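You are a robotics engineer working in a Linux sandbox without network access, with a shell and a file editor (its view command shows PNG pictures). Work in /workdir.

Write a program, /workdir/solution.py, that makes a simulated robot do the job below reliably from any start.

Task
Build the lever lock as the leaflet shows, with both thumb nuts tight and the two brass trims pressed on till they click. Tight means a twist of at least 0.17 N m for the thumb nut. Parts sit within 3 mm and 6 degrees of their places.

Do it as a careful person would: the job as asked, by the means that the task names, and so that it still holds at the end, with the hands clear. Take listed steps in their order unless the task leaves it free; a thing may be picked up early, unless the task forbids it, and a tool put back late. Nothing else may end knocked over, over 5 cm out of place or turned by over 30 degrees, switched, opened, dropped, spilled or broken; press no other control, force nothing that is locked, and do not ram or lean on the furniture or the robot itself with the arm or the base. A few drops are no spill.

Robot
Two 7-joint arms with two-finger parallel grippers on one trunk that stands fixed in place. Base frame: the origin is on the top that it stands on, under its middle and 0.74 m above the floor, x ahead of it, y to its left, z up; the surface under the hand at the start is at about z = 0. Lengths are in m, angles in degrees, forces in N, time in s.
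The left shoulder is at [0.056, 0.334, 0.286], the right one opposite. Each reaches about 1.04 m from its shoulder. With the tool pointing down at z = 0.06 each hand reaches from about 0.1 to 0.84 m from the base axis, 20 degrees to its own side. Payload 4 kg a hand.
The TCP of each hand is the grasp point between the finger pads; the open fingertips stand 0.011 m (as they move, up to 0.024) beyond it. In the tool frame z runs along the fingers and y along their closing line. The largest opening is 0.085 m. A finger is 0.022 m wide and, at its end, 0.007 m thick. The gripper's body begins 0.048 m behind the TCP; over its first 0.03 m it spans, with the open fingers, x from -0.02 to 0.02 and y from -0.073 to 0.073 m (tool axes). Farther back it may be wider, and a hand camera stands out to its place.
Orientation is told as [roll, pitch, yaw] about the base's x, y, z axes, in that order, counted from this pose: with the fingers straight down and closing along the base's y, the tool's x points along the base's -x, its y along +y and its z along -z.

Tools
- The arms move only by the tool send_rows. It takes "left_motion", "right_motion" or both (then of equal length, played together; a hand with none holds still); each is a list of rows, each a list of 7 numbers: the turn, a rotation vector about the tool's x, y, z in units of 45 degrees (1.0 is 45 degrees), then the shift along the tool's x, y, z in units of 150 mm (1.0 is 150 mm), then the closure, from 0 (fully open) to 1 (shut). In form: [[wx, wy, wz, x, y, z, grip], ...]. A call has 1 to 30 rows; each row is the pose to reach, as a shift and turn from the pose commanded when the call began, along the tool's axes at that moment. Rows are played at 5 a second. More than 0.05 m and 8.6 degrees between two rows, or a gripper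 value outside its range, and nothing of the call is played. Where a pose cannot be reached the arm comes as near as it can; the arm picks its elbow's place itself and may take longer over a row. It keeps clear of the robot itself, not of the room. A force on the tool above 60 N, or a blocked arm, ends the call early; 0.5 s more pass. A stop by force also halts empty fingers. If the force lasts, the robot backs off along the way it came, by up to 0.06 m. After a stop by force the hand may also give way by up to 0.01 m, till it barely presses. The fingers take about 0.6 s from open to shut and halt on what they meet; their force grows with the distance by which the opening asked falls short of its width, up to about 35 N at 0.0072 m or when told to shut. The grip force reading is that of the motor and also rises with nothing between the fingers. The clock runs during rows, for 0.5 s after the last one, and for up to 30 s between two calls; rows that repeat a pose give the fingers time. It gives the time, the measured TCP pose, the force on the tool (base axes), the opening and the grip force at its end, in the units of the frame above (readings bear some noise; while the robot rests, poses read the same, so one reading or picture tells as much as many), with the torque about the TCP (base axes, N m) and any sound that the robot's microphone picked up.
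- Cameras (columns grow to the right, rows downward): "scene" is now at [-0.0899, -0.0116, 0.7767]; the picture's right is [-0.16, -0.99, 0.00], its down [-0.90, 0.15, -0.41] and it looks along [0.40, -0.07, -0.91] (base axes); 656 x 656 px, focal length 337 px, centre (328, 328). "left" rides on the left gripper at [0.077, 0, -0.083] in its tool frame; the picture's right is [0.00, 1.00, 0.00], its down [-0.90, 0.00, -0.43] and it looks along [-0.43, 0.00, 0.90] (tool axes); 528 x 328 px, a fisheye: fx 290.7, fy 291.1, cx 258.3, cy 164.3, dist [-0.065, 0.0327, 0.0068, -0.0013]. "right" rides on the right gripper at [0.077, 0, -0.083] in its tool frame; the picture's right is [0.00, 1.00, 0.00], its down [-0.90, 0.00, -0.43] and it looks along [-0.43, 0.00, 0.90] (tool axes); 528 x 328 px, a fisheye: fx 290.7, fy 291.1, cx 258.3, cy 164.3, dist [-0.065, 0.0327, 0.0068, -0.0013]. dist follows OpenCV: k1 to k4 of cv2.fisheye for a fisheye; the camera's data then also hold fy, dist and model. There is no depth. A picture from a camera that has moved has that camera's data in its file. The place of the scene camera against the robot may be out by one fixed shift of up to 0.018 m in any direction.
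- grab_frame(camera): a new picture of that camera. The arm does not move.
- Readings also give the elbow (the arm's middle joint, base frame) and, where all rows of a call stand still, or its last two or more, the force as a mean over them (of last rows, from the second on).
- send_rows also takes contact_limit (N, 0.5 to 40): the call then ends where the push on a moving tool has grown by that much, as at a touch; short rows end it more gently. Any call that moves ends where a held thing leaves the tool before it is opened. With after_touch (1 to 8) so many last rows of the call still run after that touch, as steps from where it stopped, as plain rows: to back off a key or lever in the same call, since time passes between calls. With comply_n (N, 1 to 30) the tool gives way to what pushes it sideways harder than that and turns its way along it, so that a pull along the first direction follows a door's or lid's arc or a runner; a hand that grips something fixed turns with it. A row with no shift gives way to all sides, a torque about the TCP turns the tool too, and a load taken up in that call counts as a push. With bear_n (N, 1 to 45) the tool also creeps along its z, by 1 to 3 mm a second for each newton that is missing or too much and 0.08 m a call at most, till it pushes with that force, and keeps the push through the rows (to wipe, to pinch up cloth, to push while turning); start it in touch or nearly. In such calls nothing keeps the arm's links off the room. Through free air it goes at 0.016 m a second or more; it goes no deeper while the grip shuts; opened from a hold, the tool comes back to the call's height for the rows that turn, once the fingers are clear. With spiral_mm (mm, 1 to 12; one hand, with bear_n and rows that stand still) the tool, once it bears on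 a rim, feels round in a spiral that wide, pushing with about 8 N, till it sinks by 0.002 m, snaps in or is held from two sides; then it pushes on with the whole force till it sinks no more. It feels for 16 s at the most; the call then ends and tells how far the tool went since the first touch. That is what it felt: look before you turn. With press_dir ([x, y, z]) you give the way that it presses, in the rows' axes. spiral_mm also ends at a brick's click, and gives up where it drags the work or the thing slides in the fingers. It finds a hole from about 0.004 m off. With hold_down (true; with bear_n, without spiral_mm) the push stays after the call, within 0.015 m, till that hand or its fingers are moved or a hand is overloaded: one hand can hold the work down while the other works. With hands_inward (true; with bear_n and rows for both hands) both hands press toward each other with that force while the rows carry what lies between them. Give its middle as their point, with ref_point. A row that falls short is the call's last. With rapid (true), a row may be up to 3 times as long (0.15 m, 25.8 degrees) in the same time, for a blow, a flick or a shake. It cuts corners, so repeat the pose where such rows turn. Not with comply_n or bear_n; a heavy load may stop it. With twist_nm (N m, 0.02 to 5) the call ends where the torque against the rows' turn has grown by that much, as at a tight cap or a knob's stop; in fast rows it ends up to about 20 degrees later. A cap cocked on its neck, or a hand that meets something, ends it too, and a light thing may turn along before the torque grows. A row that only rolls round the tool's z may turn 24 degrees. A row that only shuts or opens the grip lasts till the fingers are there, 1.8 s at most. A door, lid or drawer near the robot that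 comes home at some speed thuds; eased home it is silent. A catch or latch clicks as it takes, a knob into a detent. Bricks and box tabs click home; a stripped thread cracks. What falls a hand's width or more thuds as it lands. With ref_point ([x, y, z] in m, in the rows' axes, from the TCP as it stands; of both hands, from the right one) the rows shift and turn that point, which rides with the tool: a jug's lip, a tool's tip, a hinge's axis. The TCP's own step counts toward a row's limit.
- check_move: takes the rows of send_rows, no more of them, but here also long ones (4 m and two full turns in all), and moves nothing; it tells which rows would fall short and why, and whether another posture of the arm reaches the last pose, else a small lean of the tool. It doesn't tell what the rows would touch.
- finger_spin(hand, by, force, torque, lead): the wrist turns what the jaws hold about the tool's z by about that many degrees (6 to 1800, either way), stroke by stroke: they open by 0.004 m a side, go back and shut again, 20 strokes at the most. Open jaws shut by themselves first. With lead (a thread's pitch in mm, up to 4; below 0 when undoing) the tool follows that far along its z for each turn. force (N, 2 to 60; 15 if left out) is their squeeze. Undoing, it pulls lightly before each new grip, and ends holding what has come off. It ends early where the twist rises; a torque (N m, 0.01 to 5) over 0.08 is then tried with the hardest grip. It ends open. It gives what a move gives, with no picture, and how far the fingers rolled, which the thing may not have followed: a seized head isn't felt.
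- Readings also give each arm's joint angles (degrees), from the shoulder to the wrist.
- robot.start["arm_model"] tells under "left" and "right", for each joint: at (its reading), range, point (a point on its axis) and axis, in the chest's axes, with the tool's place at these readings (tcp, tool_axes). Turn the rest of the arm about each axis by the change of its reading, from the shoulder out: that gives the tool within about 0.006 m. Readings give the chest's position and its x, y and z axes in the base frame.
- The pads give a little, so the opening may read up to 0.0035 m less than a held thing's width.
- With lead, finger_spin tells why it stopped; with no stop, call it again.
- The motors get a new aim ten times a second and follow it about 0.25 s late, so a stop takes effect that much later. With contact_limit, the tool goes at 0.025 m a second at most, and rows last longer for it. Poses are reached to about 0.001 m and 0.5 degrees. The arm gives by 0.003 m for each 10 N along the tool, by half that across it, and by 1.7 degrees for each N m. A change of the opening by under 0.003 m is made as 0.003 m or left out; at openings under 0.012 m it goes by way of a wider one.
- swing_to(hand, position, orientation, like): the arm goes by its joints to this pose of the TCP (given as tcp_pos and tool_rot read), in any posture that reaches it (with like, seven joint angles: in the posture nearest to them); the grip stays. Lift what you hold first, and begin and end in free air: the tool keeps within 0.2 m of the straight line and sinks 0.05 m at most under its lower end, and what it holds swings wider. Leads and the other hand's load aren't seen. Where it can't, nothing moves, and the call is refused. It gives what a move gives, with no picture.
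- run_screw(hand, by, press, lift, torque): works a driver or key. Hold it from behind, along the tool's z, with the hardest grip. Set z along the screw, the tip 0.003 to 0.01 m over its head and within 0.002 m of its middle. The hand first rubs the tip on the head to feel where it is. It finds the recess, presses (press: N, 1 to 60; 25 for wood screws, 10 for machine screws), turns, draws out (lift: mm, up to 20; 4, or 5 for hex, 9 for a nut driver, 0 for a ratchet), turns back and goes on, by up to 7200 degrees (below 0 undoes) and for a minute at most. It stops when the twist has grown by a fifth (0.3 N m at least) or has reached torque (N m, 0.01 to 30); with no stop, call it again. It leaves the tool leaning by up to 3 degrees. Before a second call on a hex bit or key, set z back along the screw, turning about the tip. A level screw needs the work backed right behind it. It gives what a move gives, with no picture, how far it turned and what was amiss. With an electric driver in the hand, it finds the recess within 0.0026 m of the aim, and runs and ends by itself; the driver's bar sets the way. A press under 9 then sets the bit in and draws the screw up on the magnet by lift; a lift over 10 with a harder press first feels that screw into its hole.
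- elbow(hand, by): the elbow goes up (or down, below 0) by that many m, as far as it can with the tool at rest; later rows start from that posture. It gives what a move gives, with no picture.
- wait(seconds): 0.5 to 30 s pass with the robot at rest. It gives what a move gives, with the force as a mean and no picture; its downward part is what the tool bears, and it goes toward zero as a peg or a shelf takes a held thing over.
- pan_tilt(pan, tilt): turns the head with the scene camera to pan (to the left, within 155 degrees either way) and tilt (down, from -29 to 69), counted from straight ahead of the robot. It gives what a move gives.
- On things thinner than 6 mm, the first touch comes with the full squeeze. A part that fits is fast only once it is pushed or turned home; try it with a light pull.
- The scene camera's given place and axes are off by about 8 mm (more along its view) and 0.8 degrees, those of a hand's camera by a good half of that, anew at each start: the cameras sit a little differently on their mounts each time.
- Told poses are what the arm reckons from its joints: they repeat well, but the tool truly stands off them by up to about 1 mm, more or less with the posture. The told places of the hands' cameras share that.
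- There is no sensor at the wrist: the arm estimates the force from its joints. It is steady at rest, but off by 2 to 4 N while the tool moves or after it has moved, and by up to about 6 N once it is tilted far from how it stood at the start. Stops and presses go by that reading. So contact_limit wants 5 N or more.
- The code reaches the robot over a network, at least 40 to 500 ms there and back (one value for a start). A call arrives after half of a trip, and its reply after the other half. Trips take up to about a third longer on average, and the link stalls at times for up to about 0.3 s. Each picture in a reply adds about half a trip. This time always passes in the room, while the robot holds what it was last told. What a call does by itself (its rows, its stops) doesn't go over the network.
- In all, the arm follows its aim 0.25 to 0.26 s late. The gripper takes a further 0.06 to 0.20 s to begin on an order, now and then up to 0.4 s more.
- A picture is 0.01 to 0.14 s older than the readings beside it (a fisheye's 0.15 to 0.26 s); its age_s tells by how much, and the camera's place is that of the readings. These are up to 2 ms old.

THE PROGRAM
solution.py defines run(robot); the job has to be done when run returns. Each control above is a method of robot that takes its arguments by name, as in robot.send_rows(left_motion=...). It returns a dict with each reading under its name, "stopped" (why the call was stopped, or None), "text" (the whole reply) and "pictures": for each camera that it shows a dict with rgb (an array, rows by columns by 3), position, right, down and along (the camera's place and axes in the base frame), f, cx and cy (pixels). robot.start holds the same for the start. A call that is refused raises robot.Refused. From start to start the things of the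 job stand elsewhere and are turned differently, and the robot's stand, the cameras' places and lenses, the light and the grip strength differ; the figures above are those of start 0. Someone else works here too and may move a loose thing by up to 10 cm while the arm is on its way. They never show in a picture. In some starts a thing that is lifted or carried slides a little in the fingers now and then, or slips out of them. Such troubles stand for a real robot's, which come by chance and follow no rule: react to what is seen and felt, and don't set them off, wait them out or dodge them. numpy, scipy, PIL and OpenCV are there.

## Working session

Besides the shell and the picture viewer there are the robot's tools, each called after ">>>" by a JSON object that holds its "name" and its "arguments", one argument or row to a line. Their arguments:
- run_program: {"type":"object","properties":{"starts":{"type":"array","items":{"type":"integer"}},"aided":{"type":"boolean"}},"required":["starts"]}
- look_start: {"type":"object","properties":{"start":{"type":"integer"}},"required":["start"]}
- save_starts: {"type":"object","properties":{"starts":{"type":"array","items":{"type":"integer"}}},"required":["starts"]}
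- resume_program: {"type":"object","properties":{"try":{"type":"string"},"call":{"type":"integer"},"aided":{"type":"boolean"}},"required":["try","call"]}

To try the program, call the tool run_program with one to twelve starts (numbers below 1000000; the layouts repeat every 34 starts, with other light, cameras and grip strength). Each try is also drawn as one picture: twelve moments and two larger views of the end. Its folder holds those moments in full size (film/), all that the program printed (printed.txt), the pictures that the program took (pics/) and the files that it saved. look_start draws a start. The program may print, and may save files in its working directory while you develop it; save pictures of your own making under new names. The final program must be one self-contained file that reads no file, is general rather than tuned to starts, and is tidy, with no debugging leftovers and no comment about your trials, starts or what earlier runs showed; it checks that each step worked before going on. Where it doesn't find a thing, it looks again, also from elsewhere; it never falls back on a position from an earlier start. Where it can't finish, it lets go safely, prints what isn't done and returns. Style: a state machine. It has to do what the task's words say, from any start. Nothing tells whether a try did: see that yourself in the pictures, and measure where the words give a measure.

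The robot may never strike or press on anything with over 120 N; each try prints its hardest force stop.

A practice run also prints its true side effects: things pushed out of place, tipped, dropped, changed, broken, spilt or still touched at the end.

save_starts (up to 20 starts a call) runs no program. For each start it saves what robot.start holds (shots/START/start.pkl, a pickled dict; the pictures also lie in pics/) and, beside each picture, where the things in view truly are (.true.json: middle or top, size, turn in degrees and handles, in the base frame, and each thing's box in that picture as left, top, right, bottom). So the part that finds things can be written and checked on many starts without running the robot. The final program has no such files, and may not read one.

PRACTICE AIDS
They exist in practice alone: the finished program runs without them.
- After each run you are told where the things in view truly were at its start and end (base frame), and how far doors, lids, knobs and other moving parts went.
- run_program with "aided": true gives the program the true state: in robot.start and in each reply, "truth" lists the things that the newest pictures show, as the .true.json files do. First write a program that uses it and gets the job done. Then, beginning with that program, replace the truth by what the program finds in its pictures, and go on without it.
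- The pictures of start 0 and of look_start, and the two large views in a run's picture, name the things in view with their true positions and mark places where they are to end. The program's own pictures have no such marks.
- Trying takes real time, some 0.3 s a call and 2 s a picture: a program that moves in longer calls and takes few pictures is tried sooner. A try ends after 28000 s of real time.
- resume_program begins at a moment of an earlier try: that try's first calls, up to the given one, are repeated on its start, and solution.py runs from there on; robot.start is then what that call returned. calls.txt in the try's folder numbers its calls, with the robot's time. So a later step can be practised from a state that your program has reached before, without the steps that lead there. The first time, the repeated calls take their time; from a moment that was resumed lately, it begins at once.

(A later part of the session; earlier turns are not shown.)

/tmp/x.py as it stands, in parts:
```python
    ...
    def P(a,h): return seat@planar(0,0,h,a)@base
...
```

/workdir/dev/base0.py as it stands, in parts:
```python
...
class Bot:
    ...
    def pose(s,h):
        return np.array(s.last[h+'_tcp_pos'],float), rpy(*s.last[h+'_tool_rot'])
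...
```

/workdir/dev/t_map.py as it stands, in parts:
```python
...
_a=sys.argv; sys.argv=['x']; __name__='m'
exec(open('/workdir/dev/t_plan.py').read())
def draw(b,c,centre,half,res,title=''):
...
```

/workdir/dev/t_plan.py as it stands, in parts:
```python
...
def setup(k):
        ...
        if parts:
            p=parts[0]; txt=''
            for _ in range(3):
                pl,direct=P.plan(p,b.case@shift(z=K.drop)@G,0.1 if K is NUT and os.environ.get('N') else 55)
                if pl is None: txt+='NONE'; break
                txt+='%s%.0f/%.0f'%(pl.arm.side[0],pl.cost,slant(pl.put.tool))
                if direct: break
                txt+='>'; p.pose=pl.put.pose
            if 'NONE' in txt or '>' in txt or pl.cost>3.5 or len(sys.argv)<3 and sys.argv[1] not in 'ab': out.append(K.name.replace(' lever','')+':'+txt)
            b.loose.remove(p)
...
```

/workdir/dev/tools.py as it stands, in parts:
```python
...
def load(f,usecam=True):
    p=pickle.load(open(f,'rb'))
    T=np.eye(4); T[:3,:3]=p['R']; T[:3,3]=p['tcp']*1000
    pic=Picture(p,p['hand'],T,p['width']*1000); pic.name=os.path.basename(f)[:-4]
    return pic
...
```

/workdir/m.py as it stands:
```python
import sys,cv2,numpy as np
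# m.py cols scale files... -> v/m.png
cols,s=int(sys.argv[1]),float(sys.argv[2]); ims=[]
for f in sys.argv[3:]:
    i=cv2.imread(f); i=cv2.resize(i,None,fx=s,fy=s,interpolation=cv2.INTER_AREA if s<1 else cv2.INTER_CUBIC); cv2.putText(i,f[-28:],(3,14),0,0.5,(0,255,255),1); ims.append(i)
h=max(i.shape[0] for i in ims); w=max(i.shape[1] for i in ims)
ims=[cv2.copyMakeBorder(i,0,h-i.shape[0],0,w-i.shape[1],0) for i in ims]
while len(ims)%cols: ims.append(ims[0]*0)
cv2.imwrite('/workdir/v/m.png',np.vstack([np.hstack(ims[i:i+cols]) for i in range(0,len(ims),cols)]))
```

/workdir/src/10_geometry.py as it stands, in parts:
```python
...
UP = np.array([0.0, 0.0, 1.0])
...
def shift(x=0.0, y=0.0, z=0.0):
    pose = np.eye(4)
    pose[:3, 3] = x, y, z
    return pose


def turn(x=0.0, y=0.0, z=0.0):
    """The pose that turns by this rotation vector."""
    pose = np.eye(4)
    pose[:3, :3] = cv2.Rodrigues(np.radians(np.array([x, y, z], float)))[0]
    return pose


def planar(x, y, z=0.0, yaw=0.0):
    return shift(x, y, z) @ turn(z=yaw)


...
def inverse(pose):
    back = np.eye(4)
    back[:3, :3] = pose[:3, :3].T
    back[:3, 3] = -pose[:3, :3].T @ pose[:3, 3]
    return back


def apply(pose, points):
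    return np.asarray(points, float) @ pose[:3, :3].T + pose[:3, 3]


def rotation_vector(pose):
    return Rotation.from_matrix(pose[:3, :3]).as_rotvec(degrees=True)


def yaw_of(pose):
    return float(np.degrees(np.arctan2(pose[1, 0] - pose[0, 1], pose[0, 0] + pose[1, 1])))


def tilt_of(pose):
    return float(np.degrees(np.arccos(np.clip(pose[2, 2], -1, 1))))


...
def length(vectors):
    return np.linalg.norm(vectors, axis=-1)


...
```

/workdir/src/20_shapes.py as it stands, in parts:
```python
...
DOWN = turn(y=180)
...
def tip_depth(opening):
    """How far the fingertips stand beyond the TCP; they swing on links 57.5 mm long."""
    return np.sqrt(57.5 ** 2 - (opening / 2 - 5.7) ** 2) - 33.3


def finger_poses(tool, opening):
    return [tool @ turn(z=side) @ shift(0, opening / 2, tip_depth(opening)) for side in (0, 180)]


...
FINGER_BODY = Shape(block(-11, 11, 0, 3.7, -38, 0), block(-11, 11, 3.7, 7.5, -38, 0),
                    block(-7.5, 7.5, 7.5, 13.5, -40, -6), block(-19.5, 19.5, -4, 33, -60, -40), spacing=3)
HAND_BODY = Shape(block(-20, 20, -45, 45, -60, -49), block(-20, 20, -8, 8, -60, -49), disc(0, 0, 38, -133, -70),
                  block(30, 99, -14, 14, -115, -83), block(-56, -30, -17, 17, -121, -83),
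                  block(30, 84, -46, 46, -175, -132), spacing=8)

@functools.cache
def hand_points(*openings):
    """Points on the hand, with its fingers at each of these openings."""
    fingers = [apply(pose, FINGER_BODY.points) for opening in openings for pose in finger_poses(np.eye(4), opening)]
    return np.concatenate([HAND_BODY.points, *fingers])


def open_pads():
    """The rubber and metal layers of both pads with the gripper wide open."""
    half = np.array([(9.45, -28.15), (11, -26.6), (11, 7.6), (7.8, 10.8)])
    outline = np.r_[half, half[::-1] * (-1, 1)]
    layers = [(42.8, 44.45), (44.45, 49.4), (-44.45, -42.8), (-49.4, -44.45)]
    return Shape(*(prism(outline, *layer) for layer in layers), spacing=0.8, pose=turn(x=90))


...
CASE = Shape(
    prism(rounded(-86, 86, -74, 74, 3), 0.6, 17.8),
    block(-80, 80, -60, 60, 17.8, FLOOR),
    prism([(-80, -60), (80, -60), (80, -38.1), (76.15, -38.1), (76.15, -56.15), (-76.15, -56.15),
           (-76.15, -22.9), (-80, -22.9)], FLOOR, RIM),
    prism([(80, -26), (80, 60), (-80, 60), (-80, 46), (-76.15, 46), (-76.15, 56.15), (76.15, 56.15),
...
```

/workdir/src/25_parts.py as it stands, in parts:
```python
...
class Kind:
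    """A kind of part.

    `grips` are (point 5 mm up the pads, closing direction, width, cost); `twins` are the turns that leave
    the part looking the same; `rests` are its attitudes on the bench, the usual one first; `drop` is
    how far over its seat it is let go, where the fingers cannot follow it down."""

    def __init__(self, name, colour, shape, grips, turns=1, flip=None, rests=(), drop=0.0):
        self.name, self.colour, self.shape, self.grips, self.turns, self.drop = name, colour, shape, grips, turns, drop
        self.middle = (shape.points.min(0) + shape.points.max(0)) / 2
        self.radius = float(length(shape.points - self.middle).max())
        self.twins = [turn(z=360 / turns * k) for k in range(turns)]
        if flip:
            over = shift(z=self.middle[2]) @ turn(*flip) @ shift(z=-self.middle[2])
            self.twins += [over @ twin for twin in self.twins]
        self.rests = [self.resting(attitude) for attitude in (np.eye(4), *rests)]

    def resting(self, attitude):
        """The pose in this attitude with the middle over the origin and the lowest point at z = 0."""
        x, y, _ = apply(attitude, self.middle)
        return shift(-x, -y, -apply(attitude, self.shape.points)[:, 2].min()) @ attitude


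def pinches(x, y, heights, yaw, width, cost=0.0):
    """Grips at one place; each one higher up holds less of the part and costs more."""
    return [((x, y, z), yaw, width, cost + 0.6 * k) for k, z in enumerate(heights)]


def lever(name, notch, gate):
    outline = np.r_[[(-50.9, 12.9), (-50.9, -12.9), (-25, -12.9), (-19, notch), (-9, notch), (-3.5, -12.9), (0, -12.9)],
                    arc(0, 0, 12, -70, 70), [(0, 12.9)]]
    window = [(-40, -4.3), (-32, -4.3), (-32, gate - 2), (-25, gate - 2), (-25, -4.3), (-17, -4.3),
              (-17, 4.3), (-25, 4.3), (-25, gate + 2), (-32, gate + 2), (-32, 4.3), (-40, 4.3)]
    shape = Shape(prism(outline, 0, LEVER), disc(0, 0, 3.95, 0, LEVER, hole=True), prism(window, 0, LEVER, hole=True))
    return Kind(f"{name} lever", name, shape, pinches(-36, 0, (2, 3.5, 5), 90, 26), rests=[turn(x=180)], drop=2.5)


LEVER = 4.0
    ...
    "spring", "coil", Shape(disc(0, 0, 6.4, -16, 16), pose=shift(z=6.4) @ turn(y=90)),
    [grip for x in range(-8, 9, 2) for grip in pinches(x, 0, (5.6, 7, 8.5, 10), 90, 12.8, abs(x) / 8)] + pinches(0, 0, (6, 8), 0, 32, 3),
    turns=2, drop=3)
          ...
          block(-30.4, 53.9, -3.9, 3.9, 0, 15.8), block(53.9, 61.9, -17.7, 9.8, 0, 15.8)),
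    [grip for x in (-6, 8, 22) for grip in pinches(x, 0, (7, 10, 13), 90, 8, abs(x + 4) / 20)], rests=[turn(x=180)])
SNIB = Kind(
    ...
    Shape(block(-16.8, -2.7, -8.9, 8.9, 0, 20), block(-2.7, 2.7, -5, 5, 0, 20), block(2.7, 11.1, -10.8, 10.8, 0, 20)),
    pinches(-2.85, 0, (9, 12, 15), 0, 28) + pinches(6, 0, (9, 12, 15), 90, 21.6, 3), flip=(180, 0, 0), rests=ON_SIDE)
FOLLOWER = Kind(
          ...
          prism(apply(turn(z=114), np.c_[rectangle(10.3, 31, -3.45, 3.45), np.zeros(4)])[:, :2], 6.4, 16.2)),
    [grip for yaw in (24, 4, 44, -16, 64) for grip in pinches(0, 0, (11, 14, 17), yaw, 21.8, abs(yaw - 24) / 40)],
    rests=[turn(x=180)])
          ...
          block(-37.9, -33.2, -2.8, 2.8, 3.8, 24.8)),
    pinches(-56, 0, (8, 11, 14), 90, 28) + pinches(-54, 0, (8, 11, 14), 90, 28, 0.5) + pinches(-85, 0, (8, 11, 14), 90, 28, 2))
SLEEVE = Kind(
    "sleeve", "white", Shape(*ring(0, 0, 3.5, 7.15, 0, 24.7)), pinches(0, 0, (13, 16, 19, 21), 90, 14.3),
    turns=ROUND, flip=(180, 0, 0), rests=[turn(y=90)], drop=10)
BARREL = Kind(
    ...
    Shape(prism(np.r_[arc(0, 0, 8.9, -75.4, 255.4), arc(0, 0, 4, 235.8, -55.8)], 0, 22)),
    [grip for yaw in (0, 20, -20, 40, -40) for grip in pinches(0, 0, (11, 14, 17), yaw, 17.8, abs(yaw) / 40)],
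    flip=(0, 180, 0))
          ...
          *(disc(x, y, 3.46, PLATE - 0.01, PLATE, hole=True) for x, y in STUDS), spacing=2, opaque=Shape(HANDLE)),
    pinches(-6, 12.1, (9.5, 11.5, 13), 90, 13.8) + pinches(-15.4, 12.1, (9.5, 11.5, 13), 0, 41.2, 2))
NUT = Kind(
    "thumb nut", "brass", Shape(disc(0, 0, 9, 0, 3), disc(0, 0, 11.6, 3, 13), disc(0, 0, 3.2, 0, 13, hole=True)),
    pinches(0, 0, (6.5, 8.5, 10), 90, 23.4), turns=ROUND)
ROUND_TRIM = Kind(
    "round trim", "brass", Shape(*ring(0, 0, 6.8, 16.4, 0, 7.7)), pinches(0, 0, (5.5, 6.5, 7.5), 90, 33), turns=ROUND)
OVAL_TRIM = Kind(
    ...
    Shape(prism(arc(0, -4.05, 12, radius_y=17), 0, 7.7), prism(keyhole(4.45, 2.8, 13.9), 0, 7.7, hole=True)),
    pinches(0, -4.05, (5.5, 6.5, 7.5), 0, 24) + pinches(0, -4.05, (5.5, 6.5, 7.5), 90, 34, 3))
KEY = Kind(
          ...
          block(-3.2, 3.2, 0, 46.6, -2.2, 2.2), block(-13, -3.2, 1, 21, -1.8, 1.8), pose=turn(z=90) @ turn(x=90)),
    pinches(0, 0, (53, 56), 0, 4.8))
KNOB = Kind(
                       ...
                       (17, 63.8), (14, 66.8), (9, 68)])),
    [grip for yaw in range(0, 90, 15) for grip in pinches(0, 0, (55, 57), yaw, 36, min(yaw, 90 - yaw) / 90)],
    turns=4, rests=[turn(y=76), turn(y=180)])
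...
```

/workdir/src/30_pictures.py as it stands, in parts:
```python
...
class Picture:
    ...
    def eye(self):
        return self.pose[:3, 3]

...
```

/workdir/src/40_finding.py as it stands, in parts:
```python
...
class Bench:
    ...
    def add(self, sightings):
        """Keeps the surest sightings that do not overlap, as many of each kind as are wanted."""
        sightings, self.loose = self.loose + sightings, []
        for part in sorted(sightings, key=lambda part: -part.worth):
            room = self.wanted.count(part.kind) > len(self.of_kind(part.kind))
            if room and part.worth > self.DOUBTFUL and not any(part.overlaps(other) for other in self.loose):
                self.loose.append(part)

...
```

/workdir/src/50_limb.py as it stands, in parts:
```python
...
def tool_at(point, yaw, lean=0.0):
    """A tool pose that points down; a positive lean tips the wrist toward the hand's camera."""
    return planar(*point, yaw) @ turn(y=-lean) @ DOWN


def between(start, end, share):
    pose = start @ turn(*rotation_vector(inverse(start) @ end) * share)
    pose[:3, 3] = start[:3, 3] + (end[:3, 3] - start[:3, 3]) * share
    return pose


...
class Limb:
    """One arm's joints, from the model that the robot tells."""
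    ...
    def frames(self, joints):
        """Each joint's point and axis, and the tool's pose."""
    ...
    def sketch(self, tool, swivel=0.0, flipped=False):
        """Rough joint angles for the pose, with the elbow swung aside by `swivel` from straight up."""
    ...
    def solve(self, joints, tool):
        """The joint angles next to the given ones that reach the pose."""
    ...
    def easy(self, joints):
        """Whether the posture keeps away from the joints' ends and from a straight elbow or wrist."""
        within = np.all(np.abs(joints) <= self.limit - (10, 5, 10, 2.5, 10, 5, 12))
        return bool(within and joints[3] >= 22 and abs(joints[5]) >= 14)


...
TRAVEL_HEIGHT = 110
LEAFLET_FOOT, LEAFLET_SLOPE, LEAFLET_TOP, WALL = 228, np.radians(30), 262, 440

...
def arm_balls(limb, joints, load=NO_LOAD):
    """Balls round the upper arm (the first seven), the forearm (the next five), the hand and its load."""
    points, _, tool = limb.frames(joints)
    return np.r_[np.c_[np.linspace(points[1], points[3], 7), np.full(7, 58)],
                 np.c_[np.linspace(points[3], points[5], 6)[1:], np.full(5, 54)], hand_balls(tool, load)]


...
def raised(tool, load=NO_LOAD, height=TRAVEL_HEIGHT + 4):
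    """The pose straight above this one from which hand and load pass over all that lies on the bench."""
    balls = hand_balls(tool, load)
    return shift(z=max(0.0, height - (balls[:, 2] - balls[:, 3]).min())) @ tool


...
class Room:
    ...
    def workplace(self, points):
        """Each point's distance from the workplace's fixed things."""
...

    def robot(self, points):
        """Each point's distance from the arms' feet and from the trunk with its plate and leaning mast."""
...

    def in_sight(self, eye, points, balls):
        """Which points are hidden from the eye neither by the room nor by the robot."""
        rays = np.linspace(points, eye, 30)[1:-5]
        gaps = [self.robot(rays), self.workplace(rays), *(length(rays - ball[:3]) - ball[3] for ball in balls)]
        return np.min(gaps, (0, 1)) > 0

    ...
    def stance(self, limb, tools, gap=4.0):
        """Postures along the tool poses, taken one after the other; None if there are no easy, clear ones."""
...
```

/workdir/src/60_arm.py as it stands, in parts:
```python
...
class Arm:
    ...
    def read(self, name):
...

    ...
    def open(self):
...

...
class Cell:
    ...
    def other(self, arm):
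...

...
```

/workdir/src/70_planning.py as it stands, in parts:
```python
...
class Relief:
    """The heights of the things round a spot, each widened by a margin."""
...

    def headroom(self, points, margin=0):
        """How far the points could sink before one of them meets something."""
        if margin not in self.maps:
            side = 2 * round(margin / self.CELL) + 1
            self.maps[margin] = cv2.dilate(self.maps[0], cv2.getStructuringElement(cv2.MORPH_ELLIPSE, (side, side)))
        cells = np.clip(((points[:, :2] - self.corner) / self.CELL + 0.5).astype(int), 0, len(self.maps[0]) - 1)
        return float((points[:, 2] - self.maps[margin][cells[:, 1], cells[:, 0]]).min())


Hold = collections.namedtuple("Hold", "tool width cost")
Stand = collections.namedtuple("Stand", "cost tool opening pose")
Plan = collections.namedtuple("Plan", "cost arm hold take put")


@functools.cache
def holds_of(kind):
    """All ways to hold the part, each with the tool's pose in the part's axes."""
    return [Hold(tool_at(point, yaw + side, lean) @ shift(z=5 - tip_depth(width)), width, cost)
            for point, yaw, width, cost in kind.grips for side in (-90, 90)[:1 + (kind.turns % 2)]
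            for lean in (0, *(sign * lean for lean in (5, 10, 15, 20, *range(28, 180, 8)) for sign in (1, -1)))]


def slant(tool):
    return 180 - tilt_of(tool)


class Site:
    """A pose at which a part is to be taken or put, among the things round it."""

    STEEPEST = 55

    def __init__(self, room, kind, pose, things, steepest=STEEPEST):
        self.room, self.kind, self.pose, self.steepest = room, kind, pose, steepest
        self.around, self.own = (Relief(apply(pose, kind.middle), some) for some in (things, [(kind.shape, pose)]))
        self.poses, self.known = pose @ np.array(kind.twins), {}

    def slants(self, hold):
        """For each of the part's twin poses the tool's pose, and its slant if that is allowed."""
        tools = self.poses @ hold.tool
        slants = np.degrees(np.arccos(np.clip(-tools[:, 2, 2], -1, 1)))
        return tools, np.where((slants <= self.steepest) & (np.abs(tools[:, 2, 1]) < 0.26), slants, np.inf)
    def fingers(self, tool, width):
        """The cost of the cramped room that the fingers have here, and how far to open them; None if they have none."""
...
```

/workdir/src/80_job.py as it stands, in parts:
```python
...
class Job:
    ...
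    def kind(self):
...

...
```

View /workdir/v/m.png

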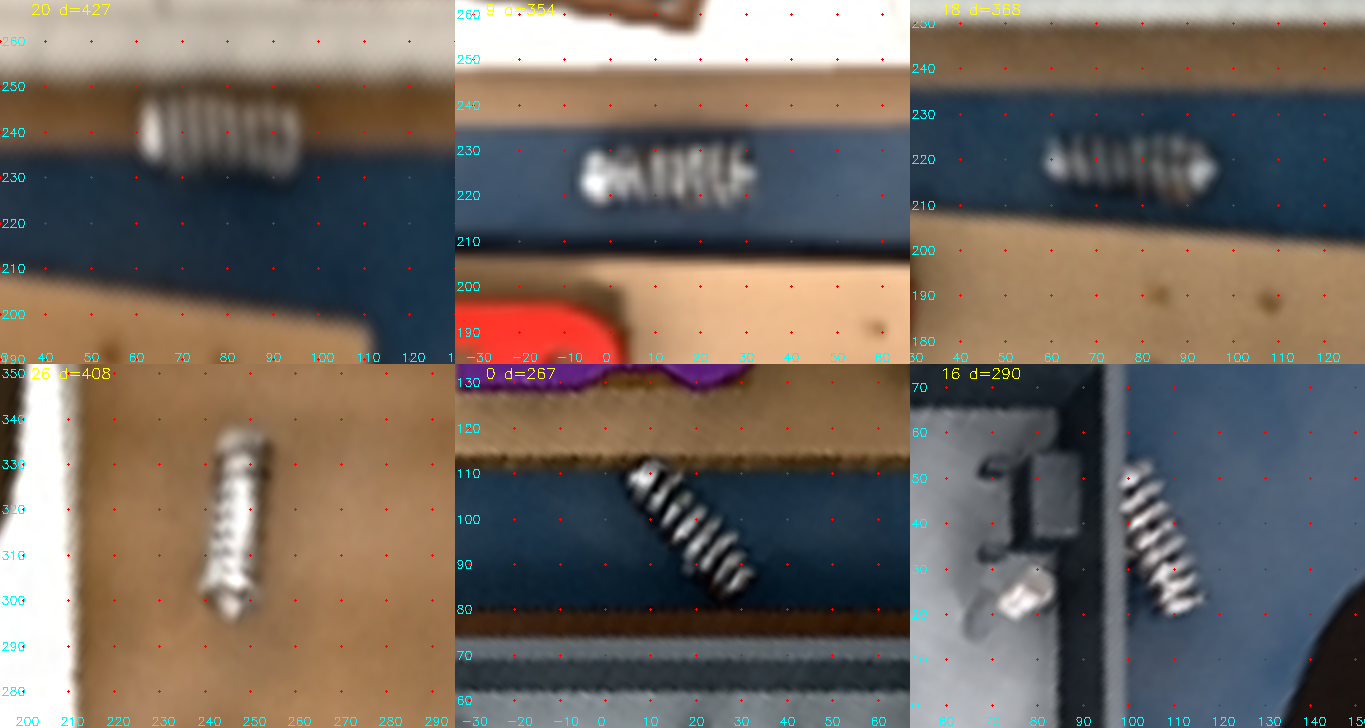

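```bash
cd /workdir && cp -r src /tmp/src_v1 && python - <<'EOF'
import re
s=open('src/25_parts.py').read()
def rep(a,b):
    global s
    assert s.count(a)==1,a
    s=s.replace(a,b)
rep('''    `grips` are (point 5 mm up the pads, closing direction, width, cost); `twins` are the turns that leave
    the part looking the same; `rests` are its attitudes on the bench, the usual one first; `drop` is
    how far over its seat it is let go, where the fingers cannot follow it down."""''',
'''    `twins` are the turns that leave the part looking the same; `rests` are its attitudes on the bench, the
    usual one first; `drop` is how far over its seat it is let go, where the fingers cannot follow it down."""''')
rep('''def pinches(x, y, heights, yaw, width, cost=0.0):
    """Grips at one place; each one higher up holds less of the part and costs more."""
    return [((x, y, z), yaw, width, cost + 0.6 * k) for k, z in enumerate(heights)]
''','''# A point that the pads must cover, how far past it they may reach, their closing direction and the part's width there.
Grip = collections.namedtuple("Grip", "point depth yaw width cost", defaults=[0.0])
''')
rep('pinches(-36, 0, (2, 3.5, 5), 90, 26)','[Grip((-36, 0, LEVER), 7, 90, 26)]')
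rep('[grip for x in range(-8, 9, 2) for grip in pinches(x, 0, (5.6, 7, 8.5, 10), 90, 12.8, abs(x) / 8)] + pinches(0, 0, (6, 8), 0, 32, 3),',
    '[Grip((x, 0, 6.4), 5.6, 90, 12.8, abs(x) / 8) for x in (0, 2, -2, 10, -10)] + [Grip((0, 0, 6.4), 5.4, 0, 32, 3)],')
rep('''[grip for x in (-6, 8, 22) for grip in pinches(x, 0, (7, 10, 13), 90, 8, abs(x + 4) / 20)], rests=[turn(x=180)])''',
    '''[Grip((x, 0, 15.8), 13.8, 90, 8, abs(x + 4) / 20) for x in (-6, 8, 22)] + [Grip((-40, 0, 17.9), 15, 90, 19.8, 4)],
    rests=[turn(x=180)])''')
rep('pinches(-2.85, 0, (9, 12, 15), 0, 28) + pinches(6, 0, (9, 12, 15), 90, 21.6, 3)','[Grip((-2.85, 0, 20), 16, 0, 28), Grip((6, 0, 20), 16, 90, 21.6, 3)]')
rep('[grip for yaw in (24, 4, 44, -16, 64) for grip in pinches(0, 0, (11, 14, 17), yaw, 21.8, abs(yaw - 24) / 40)]','[Grip((0, 0, 22), 16, yaw, 21.8, abs(yaw - 24) / 40) for yaw in (24, 4, 44, -16, 64)]')
rep('pinches(-56, 0, (8, 11, 14), 90, 28) + pinches(-54, 0, (8, 11, 14), 90, 28, 0.5) + pinches(-85, 0, (8, 11, 14), 90, 28, 2)','[Grip((x, 0, 17.6), 14.6, 90, 28, cost) for x, cost in ((-56, 0), (-70, 1), (-85, 2))]')
rep('pinches(0, 0, (13, 16, 19, 21), 90, 14.3),\n    turns','\n    [Grip((0, 0, 24.7), 16.7, 90, 14.3), Grip((0, 0, 16), 5, 90, 14.3, 1.5)],\n    turns')
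s=s.replace('24.7)), \n','24.7)),\n')
rep('[grip for yaw in (0, 20, -20, 40, -40) for grip in pinches(0, 0, (11, 14, 17), yaw, 17.8, abs(yaw) / 40)]','[Grip((0, 0, 22), 16, yaw, 17.8, abs(yaw) / 40) for yaw in (0, 20, -20, 40, -40)]')
rep('pinches(-6, 12.1, (9.5, 11.5, 13), 90, 13.8) + pinches(-15.4, 12.1, (9.5, 11.5, 13), 0, 41.2, 2)','[Grip((-6, 12.1, 16.5), 11.5, 90, 13.8), Grip((-15.4, 12.1, 16.5), 11.5, 0, 41.2, 2)]')
rep('pinches(0, 0, (6.5, 8.5, 10), 90, 23.4)','[Grip((0, 0, 13), 10.5, 90, 23.4)]')
rep('pinches(0, 0, (5.5, 6.5, 7.5), 90, 33)','[Grip((0, 0, 7.7), 6.7, 90, 33)]')
rep('pinches(0, -4.05, (5.5, 6.5, 7.5), 0, 24) + pinches(0, -4.05, (5.5, 6.5, 7.5), 90, 34, 3)','[Grip((0, -4.05, 7.7), 6.7, 0, 24), Grip((0, -4.05, 7.7), 6.7, 90, 34, 3)]')
rep('pinches(0, 0, (53, 56), 0, 4.8))','[Grip((0, 0, 54), 6, 0, 4.8), Grip((0, 0, 59.1), 5, 90, 31.6, 3)], rests=[turn(y=90), turn(y=-90)])')
rep('[grip for yaw in range(0, 90, 15) for grip in pinches(0, 0, (55, 57), yaw, 36, min(yaw, 90 - yaw) / 90)],',
    '[Grip((0, 0, 58.8), 8.8, yaw, 36, abs(yaw - 45) / 60) for yaw in range(0, 90, 15)] + [Grip((0, 0, 22), 5, 90, 7, 2)],')
open('src/25_parts.py','w').write(s)
s=open('src/50_limb.py').read()
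rep('= 228, np','= 242, np')
open('src/50_limb.py','w').write(s)
s=open('src/70_planning.py').read()
s=s[:s.index('    def headroom')]+'''    def headroom(self, points, margin=0):
        """How far the points could sink before one of them meets something."""
        if margin not in self.maps:
            side = 2 * round(margin / self.CELL) + 1
            self.maps[margin] = cv2.dilate(self.maps[0], cv2.getStructuringElement(cv2.MORPH_ELLIPSE, (side, side)))
        cells = np.clip(((points[..., :2] - self.corner) / self.CELL + 0.5).astype(int), 0, len(self.maps[0]) - 1)
        return (points[..., 2] - self.maps[margin][cells[..., 1], cells[..., 0]]).min(-1)


# Ways to hold a part, as arrays: the tool's poses in the part's axes, the part's widths and the costs.
Holds = collections.namedtuple("Holds", "tools widths costs")
Stand = collections.namedtuple("Stand", "cost tool opening pose")
Plan = collections.namedtuple("Plan", "cost arm held width take put")

LEANS = [0, *(sign * lean for lean in (5, 10, 15, 20, *range(28, 180, 8)) for sign in (1, -1))]
STEEPEST = 60.5
STROKE = 96


def holds_from(rows):
    return Holds(*map(np.array, zip(*rows)))


@functools.cache
def holds_of(kind):
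    """All ways to hold the part; those that have less of it between the pads cost more."""
    rows = []
    for grip, side, lean in itertools.product(kind.grips, (-90, 90)[:1 + kind.turns % 2], LEANS):
        tool = tool_at(grip.point, grip.yaw + side, lean)
        for (rank, share), across in itertools.product(enumerate((1, 0.78, 0.57, 0.42, 0.25)), (0, 4, -4, 7.5, -7.5)):
            if grip.depth * share > 2:
                rows.append((tool @ shift(across, 0, grip.depth * share - tip_depth(grip.width)), grip.width,
                             grip.cost + 0.6 * rank + abs(across) / 5))
    return holds_from(rows)


def load_of(kind, held):
    """Balls round a part that is held in this pose of the tool's axes."""
    box = np.array(list(itertools.product(*np.linspace(kind.shape.points.min(0), kind.shape.points.max(0), 3).T)))
    return np.c_[apply(held, box), np.full(len(box), 4)]


def about(pose, yaw):
    """The motion that turns round the upright line through the pose."""
    return planar(*pose[:3, 3], yaw) @ shift(*-pose[:3, 3])


class Site:
    """A pose at which a part is to be taken or put, among the things round it.

    With a `stroke`, the hand must also be able to turn by that angle round the part."""

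    def __init__(self, room, kind, pose, things, holds, stroke=0, among=slice(None)):
        self.room, self.kind, self.holds, self.stroke = room, kind, holds, stroke
        self.around, self.own = (Relief(apply(pose, kind.middle), some) for some in (things, [(kind.shape, pose)]))
        self.poses, self.known, self.unreached = pose @ np.array(kind.twins), {}, set()
        self.slants = np.full((len(holds.costs), len(self.poses)), np.inf)
        self.slants[among] = self._slants(self.poses @ holds.tools[among, None], holds.widths[among, None])
        self.floors = self.slants.min(1) / 12
        self.fingers = functools.cache(self._fingers)

    def _slants(self, tools, widths):
        """How much each of these tool poses slants; infinite where it is plainly of no use."""
        slants = np.degrees(np.arccos(np.clip(-tools[..., 2, 2], -1, 1)))
        usable = (slants <= STEEPEST) & (np.abs(tools[..., 2, 1]) < 0.26)
        for width in np.unique(widths):
            some = usable & (widths == width)
            points = hand_corners(width + 1.5) @ tools[some][:, :3, :3].transpose(0, 2, 1) + tools[some][:, None, :3, 3]
            usable[some] = np.minimum(self.around.headroom(points), self.own.headroom(points)) > 0
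        return np.where(usable, slants, np.inf)

    def _fingers(self, hold, twin):
        """The cost of the cramped room that the fingers have here, and how far to open them; None if they have none."""
        tool, width = self.poses[twin] @ self.holds.tools[hold], self.holds.widths[hold]
        if self.own.headroom(apply(tool, hand_points(width + 1.5))) < 0:
            return None
        for cost, spare, margin in ((0, 10, 3), (0.3, 6, 2.5), (0.8, 4.5, 1.5), (1.6, 4, 0.5), (3, 3, 0), (6, 1, 0)):
            points = apply(tool, hand_points(width, width + spare))
            if self.around.headroom(points, margin) > 0.4 and self.own.headroom(points[-2 * len(FINGER_BODY.points):]) > 0:
                if self.room.clearance(points[::7] + np.array([0, 50, 100])[:, None, None] * UP) > margin:
                    return cost, max(width + max(spare, 3), 12.5)
        return None

    def reached(self, arm, stand):
        """Whether the arm can come down to this stand."""
        tool = stand.tool
        attitude = arm.side, *np.round(tool[:3, :3] * 20).ravel()
        if attitude not in self.unreached:
            turns = [about(stand.pose, share * self.stroke) @ tool for share in (-0.5, 0, 0.5) if self.stroke]
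            if self.room.stance(arm.limb, [raised(tool, load_of(self.kind, inverse(tool) @ stand.pose)), tool, *turns]):
                return True
        self.unreached.add(attitude)
        return False

    def stand(self, arm, hold):
        """The best way for this arm to stand here with the hold of this index; None if there is none."""
        if (arm.side, hold) not in self.known:
            options = []
            for twin in np.flatnonzero(np.isfinite(self.slants[hold])):
                tool = self.poses[twin] @ self.holds.tools[hold]
                bend = arm.limb.bend(tool)
                room = self.fingers(hold, twin) if 22 < bend < 146 else None
                if room:
                    ease = max(0, 45 - bend) / 15 + max(0, bend - 135) / 10 + abs(arm.limb.sketch(tool)[6]) / 400
                    options.append(Stand(room[0] + ease + self.slants[hold, twin] / 12, tool, room[1], self.poses[twin]))
            options.sort(key=lambda option: option.cost)
            self.known[arm.side, hold] = next((option for option in options if self.reached(arm, option)), None)
        return self.known[arm.side, hold]

    def handy(self, arms):
        """Indices of the best holds that can be used here, one for each arm and attitude of the tool."""
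        found = {}
        for hold in np.argsort(self.holds.costs + self.floors)[:np.isfinite(self.floors).sum()]:
            for arm in arms:
                attitude = arm.side, *np.round(self.holds.tools[hold, :3, :3], 2).ravel()
                if len(found.setdefault(attitude, [])) < 8 and self.stand(arm, hold):
                    found[attitude].append(hold)
        return np.unique([hold for holds in found.values() for hold in holds]).astype(int)


def best_plan(arms, here, there, limit=np.inf):
    """The cheapest way under the limit for one arm to bring the part from one site to the other, or None."""
    best, holds = None, here.holds
    floors = holds.costs + here.floors + there.floors
    for hold in np.argsort(floors):
        if floors[hold] >= limit:
            break
        for arm in arms:
            put = there.stand(arm, hold)
            take = put and here.stand(arm, hold)
            if take and holds.costs[hold] + take.cost + put.cost < limit:
                limit = holds.costs[hold] + take.cost + put.cost
                best = Plan(limit, arm, inverse(holds.tools[hold]), holds.widths[hold], take, put)
    return best


class Planner:
    def __init__(self, cell, bench):
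        self.arms, self.bench = cell.arms, bench

    def site(self, part, pose, holds=None, **options):
        return Site(self.bench.room, part.kind, pose, self.bench.things(part), holds or holds_of(part.kind), **options)

    def free_spots(self, part):
        """Places on the bench where the part can be set down, those with most room and nearest the case first."""
        spots = apply(self.bench.case, np.array(list(itertools.product(range(-400, 341, 30), range(-280, 181, 30), [0]))))
        things = [apply(self.bench.case, CASE.points[::5]), *(other.points for other in self.bench.loose if other is not part)]
        room = self.bench.room
        gaps = np.min([cdist(spots[:, :2], np.concatenate(things)[:, :2]).min(1), room.workplace(spots),
                       room.robot(spots + 100 * UP) - 40], 0) - part.kind.radius
        covered = np.any([Delaunay(points[:, :2]).find_simplex(spots[:, :2]) >= 0 for points in things], 0)
        costs = length(spots - self.bench.case[:3, 3]) - 5 * np.minimum(gaps, 50)
        kept = np.zeros((0, 3))
        for index in np.argsort(costs):
            if gaps[index] > 12 and not covered[index] and np.all(length(kept - spots[index]) > 80):
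                kept = np.r_[kept, spots[index, None]]
        return kept

    def stops(self, part, spot):
        """The poses in which the part can rest at this spot."""
        return [planar(*spot, yaw) @ rest for rest in part.kind.rests
                for yaw in range(0, 360 // (part.kind.turns if abs(rest[2, 2]) > 0.99 else 1), 45)]

    def plan(self, part, goal):
        """How to bring the part to its goal, or else to a stop on the way; and whether it is the goal."""
        here, there = self.site(part, part.pose), self.site(part, goal, stroke=STROKE * (part.kind is NUT))
        direct = best_plan(self.arms, here, there)
        if direct and direct.cost < 10:
            return direct, True
        takes = here.handy(self.arms)
        puts = there.handy(self.arms) if len(takes) else []
        best, limit = (direct, True), direct.cost - 3 if direct else np.inf
        for count, spot in enumerate(self.free_spots(part)[:8] if len(puts) else []):
            if best[0] and count > 1:
                break
            for stop in self.stops(part, spot):
                second = best_plan(self.arms, self.site(part, stop, among=puts), there, limit)
                first = second and best_plan(self.arms, here, self.site(part, stop, among=takes), limit - second.cost)
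                if first:
                    best, limit = (first, False), first.cost + second.cost - 1
        return best
'''
open('src/70_planning.py','w').write(s)
s=open('src/20_shapes.py').read()
rep('''def open_pads():''','''@functools.cache
def hand_corners(opening):
    """The corners of the fingers and of the hand's outermost blocks."""
    finger, body = (np.concatenate([rings[0] for rings, _ in solids if len(rings[0]) == 4] + [solids[0][0][1]])
                    for solids in (FINGER_BODY.solids, HAND_BODY.solids))
    return np.concatenate([body, *(apply(pose, finger) for pose in finger_poses(np.eye(4), opening))])


def open_pads():''')
s=s.replace('''    finger, body = (np.concatenate([rings[0] for rings, _ in solids if len(rings[0]) == 4] + [solids[0][0][1]])
                    for solids in (FINGER_BODY.solids, HAND_BODY.solids))
''','''    finger, body = (np.concatenate([rings[1] for rings, _ in shape.solids if len(rings[1]) == 4])
                    for shape in (FINGER_BODY, HAND_BODY))
''').replace('''"""The corners of the fingers and of the hand's outermost blocks."""''','''"""The forward corners of the blocks of hand and fingers."""''')
open('src/20_shapes.py','w').write(s)
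s=open('src/50_limb.py').read()
rep('''    def in_sight(self''','''    def clearance(self, points):
        return min(self.workplace(points).min(), self.robot(points).min() - 3)

    def in_sight(self''')
open('src/50_limb.py','w').write(s)
s=open('dev/t_plan.py').read()
rep(",0.1 if K is NUT and os.environ.get('N') else 55)",")")
rep("pl.arm.side[0],pl.cost,slant(pl.put.tool))","pl.arm.side[0],pl.cost,180-tilt_of(pl.put.tool))")
rep("p=parts[0]; txt=''","p=parts[0]; txt=''; t1=time.time()")
rep("            if 'NONE' in txt or","            if time.time()-t1>8: txt+='(%.0fs)'%(time.time()-t1)\n            if 'NONE' in txt or 's' in txt or")
rep("pl.cost>3.5","pl.cost>5")
open('dev/t_plan.py','w').write(s)
EOF
export OMP_NUM_THREADS=1; timeout 280 python dev/t_plan.py 28 & timeout 280 python dev/t_plan.py 2; wait
```

```text
28 14s spring:l7/0 latch bolt:r3/0 snib:r0/0 follower:r0/0 dead bolt:r3/0 red:l2/0 blue:l2/0 yellow:l2/0 green:l2/0 purple:l2/0 sleeve:l1/0 sleeve:l0/0 key barrel:r1/0 clear plate:r2/5 thumb nut:l0/0 thumb nut:r0/0 oval trim:l3/0 round trim:r0/0 key:l0/0 knob:l1/5
2 48s spring:r10/0(12s) latch bolt:l7/20 snib:l4/20 follower:l1/0>r0/0(19s) dead bolt:l9/28 red:r5/15 blue:r3/10 yellow:l9/28 green:r8/28 purple:r4/10 sleeve:r4/10 sleeve:r0/0 key barrel:l6/20 clear plate:r1/5 thumb nut:l4/20 thumb nut:l2/10 oval trim:l12/36 round trim:l5/15 key:l3/15 knob:r0/0
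```

```bash
cd /workdir && export OMP_NUM_THREADS=1; (python dev/t_plan.py a > /tmp/pa.txt 2>&1 &) ; (python dev/t_plan.py b > /tmp/pb.txt 2>&1 &); sleep 570; cat /tmp/pa.txt /tmp/pb.txt | sort -n
```

```text
0 13s spring:l23/44 knob:r9/60
1 17s spring:r12/28>l7/0(9s)
2 37s spring:r10/0 latch bolt:l7/20 follower:l1/0>r0/0(16s) dead bolt:l9/28 yellow:l9/28 green:r8/28 key barrel:l6/20 oval trim:l12/36 round trim:l5/15
3 12s spring:l17/44 key barrel:l8/28 oval trim:l7/10
4 7s spring:r9/0
5 33s spring:r7/0 dead bolt:l8/20 red:r6/20 yellow:l7/20 green:l7/20 thumb nut:r4/20(12s) oval trim:l0/0>r3/0 round trim:l8/36
6 8s spring:r7/0
7 19s spring:l6/10>l8/0(10s) snib:l5/28 oval trim:l7/10
8 24s spring:l7/10>r7/0(9s) snib:r7/20 dead bolt:l8/20 yellow:l7/20 green:l7/20 oval trim:l10/28
9 34s spring:l3/0>r7/0(13s) knob:l12/48>r7/28(17s)
10 22s spring:l11/0(8s) snib:NONE(9s)
11 17s spring:r11/20(12s)
12 17s spring:l8/0 thumb nut:r3/15(8s)
13 39s spring:l10/0 latch bolt:l5/20>r3/0(16s) snib:r7/20>r0/0(13s) oval trim:r6/0
14 39s spring:l9/0 snib:r5/28 dead bolt:l8/20 yellow:l7/20 green:l7/20 sleeve:l12/60 key barrel:l2/10>r1/0(10s) oval trim:l0/0>r3/0
15 35s spring:l7/0 follower:r5/15(11s) key barrel:l6/28>r1/0(11s) oval trim:r7/15
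16 45s spring:r8/5>r7/0 latch bolt:l7/20 snib:r11/44 dead bolt:l1/0>l9/28 red:r6/20 yellow:l9/28 green:l8/28 key barrel:l6/20 oval trim:l2/5>r5/5 round trim:l5/15
17 35s spring:r10/5 key barrel:l2/5>l4/10(14s) oval trim:r3/5>r7/15
18 42s spring:r4/0>l7/0(15s) sleeve:l4/20(18s)
19 64s spring:l8/0 follower:l5/28>l2/5(29s) key barrel:l6/20 thumb nut:l6/28(17s) oval trim:l7/10
20 35s spring:l4/0>r7/0(27s)
21 48s spring:l8/0 dead bolt:l2/5>l4/0(14s) sleeve:r6/20(12s) oval trim:l9/20
22 52s spring:l12/20(9s) latch bolt:l7/15 dead bolt:l9/28 red:r6/20 yellow:l9/28 green:l8/28 purple:r5/15 key barrel:l6/20 oval trim:l3/10>r5/5 round trim:l5/15
23 73s spring:r7/0 thumb nut:l9/20(57s)
24 18s spring:l9/0
25 15s spring:l7/0
26 37s spring:l10/28>r9/5(22s) oval trim:l7/10
27 63s spring:r10/15 dead bolt:NONE(22s) sleeve:l4/20(20s) round trim:r4/15(9s)
28 15s spring:l7/0
29 51s spring:l8/0 snib:l1/0>r0/0(10s) thumb nut:l6/28(21s) oval trim:l7/10
30 53s spring:r10/0(17s) dead bolt:l6/15 key barrel:l6/28>r1/0(19s) oval trim:l9/20
32 84s spring:l9/10 thumb nut:r11/44(69s)
```

```bash
cd /workdir && cat /tmp/pa.txt /tmp/pb.txt | sort -n | tail -3; python dev/t_map.py 0:spring 3:spring 1:spring 10:snib 27:dead 32:thumb 23:thumb 19:thumb 29:thumb 16:snib 22:spring
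```

```text
29 51s spring:l8/0 snib:l1/0>r0/0(10s) thumb nut:l6/28(21s) oval trim:l7/10
30 53s spring:r10/0(17s) dead bolt:l6/15 key barrel:l6/28>r1/0(19s) oval trim:l9/20
32 84s spring:l9/10 thumb nut:r11/44(69s)
```

View /workdir/v/m.png

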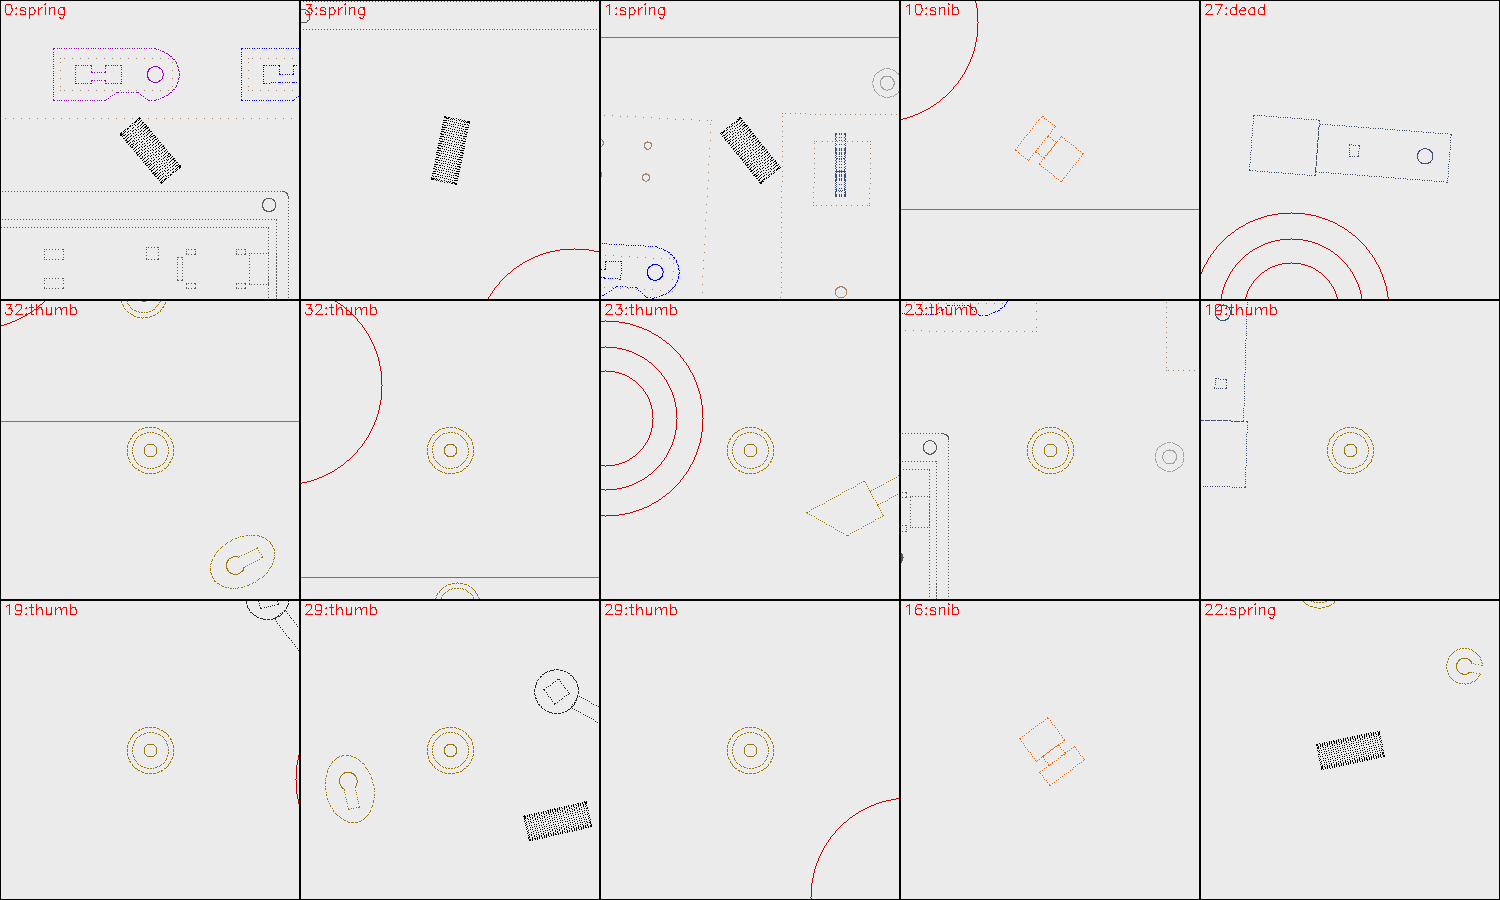

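```bash
cd /workdir && cat /tmp/pa.txt /tmp/pb.txt | sort -n | tail -3; pkill -f t_plan; cat > /tmp/t.py <<'EOF'
import sys
_a=sys.argv; sys.argv=['x']; __name__='m'
exec(open('/workdir/dev/t_plan.py').read())
for a in _a[1:]:
    k,name=a.split(':'); c,b=setup(int(k)); P=Planner(c,b)
    for p in b.loose:
        if not p.kind.name.startswith(name): continue
        print(a,p.middle,apply(inverse(b.case),p.middle),[ (x.limb.shoulder) for x in c.arms])
        t0=time.time(); S=P.site(p,p.pose); print('site',time.time()-t0,np.isfinite(S.slants).sum())
        seen={}
        for h,t in zip(*np.nonzero(np.isfinite(S.slants))):
            T=S.poses[t]@S.holds.tools[h]; key=(round(yaw_of(T@DOWN)/15)*15,round(np.degrees(np.arcsin(T[2,0]))))
            if key in seen and seen[key]!='F': continue
            if not S.fingers(h,t): seen[key]='F'; continue
            txt=''
            for arm in c.arms:
                L=arm.limb; 
                if not 22<L.bend(T)<146: txt+=' bend%.0f'%L.bend(T); continue
                if b.room.stance(L,[raised(T),T]): txt+=' OK'; continue
                q=L.solve(L.sketch(T),T); B=arm_balls(L,q)[:-3]
                txt+=' easy%d w%.0f r%.0f(%d)'%(L.easy(q),(b.room.workplace(B[:,:3])-B[:,3]).min(),(b.room.robot(B[3:,:3])-B[3:,3]).min(),3+(b.room.robot(B[3:,:3])-B[3:,3]).argmin())
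            seen[key]=txt
        print(time.time()-t0)
        for k_,v in sorted(seen.items()):
            if v!='F' and abs(k_[1]) in (0,10,20,36,52): print(k_,v)
EOF
python /tmp/t.py 10:snib
```

```text
30 53s spring:r10/0(17s) dead bolt:l6/15 key barrel:l6/28>r1/0(19s) oval trim:l9/20
31 51s spring:l7/10>l12/20(10s) latch bolt:l7/15 snib:l2/10>r6/28(14s) dead bolt:l10/28 red:r6/20 yellow:l9/28 green:l9/28 key barrel:l6/20 oval trim:l15/52 round trim:l5/15
32 84s spring:l9/10 thumb nut:r11/44(69s)
10:snib [145.82 265.62  10.  ] [-264.81  271.87   10.  ] [array([ 60.1, 330. , 285.7]), array([  60.1, -330. ,  285.7])]
site 0.057068824768066406 1642
7.439883470535278
(-135, 10)  bend168 easy1 w-3 r-16(21)
(-135, 20)  bend162 easy1 w11 r-14(21)
(-135, 36)  bend151 easy1 w47 r-36(6)
(-135, 52)  easy0 w47 r-55(6) easy0 w69 r-68(6)
(-45, 36)  easy0 w-21 r22(18) easy1 w-21 r22(18)
(45, -52)  easy1 w47 r-57(6) easy1 w68 r-68(6)
(45, -36)  bend151 easy1 w61 r-36(6)
(45, -20)  bend162 easy1 w37 r-14(20)
(45, -10)  bend169 easy1 w18 r-18(20)
(45, 0)  bend172 easy1 w-1 r-19(20)
(135, -36)  easy1 w-22 r47(19) easy1 w-22 r47(19)
(135, -20)  bend151 easy1 w-24 r21(19)
(135, -10)  bend161 easy1 w-13 r0(19)
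```

```bash
cd /workdir && cat > /tmp/t.py <<'EOF'
exec(open('/workdir/dev/tools.py').read())
import json
s=pickle.load(open('/workdir/shots/28/start.pkl','rb'))
L={h:Limb(s['arm_model'][h],np.array(s['chest position'])) for h in ('left','right')}
rows=[json.loads(l) for l in open('runs/020_start28/aims.txt')]
def solve(self,joints,tool,W):
    for _ in range(3):
        points, axes, now = self.frames(joints)
        slopes = np.r_[np.radians(np.cross(axes, now[:3, 3] - points)).T, 5 * axes.T]
        error = np.r_[tool[:3, 3] - now[:3, 3], 5 * rotation_vector(tool @ inverse(now))]
        joints = joints + W*(slopes.T @ np.linalg.solve((slopes*W) @ slopes.T + 0.01 * np.eye(6), error))
    return joints
for a,b in zip(rows,rows[1:]):
    if a[1]==b[1] and b[0] in (420,421,423,504,505,507,508,510):
        q=np.array(a[5]); A,B=np.array(a[4]),np.array(b[4])
        print(b[0],'from',q,'true',np.array(b[5]))
        for W in (np.ones(7),):
            p=q
            for t in np.linspace(0,1,9)[1:]: p=solve(L[a[1]],p,between(A,B,t),W)
            print('     steps',p)
        p=L[a[1]].solve(L[a[1]].solve(q,between(A,B,.5)),B); print('     2step',p)
EOF
python /tmp/t.py
```

```text
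420 from [50.3 47.6 -0.8 78.9 -1.1 68.4 -5.5] true [52.8 46.1 -8.7 83.  16.1 64.7 25. ]
     steps [52.96 46.1  -8.35 83.03 15.87 64.64 25.26]
     2step [52.95 46.1  -8.37 83.03 15.89 64.64 25.25]
421 from [52.8 46.1 -8.7 83.  16.1 64.7 25. ] true [ 47.6  44.1   5.6  86.7 -16.8  60.9 -36.6]
     steps [ 48.08  44.15   6.39  86.69 -17.37  61.04 -36.17]
     2step [ 48.36  44.16   6.86  86.7  -17.71  61.12 -35.88]
423 from [ 47.6  44.1   5.6  86.7 -16.8  60.9 -36.6] true [52.7 46.1 -9.  83.  16.3 64.7 24.7]
     steps [52.31 46.25 -9.57 82.92 16.71 64.89 24.35]
     2step [ 51.84  46.33 -10.4   82.9   17.33  65.03  23.86]
504 from [39.3 43.   0.2 86.9  0.1 49.9  5.9] true [ 50.3  43.9  18.8  87.1 -16.4  51.8 -53.2]
     steps [ 50.61  43.92  19.4   87.09 -16.84  51.93 -52.79]
     2step [ 50.64  43.93  19.46  87.09 -16.89  51.94 -52.75]
505 from [ 50.3  43.9  18.8  87.1 -16.4  51.8 -53.2] true [ 11.4  55.1 -52.5  85.6  47.   62.6  43.4]
     steps [ 27.33  44.91 -19.75  86.33  17.48  51.44  64.79]
     2step [ 27.56  44.84 -19.34  86.34  17.11  51.38  65.08]
507 from [ 11.4  55.1 -52.4  85.7  46.9  62.5  43.3] true [ 65.2  50.   47.   88.2 -40.9  59.9 -33.7]
     steps [ 28.16  44.78 -18.36  86.45  16.01  51.11 -77.96]
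     2step [ 27.12  45.1  -20.2   86.4   17.68  51.41 -79.26]
508 from [ 65.2  50.   47.   88.2 -40.9  59.9 -33.7] true [ 11.5  55.4 -52.5  85.3  46.9  63.   43.1]
     steps [ 45.52  43.35  11.2   86.92 -10.17  50.7   86.26]
     2step [ 46.38  43.43  12.66  86.96 -11.46  50.85  87.28]
510 from [ 11.5  55.3 -52.5  85.4  46.9  62.9  43.4] true [ 65.3  50.   46.9  88.2 -40.9  59.8 -33.9]
     steps [ 28.22  44.77 -18.41  86.58  16.2   50.99 -78.31]
     2step [ 27.16  45.09 -20.29  86.53  17.91  51.31 -79.64]
```

```bash
cd /workdir && python m.py 2 0.48 runs/018_start28/o071_align.jpg runs/018_start28/o074_align.jpg runs/018_start28/o068_align.jpg runs/018_start28/o069_inspect.jpg
```

```text
(no output)
```

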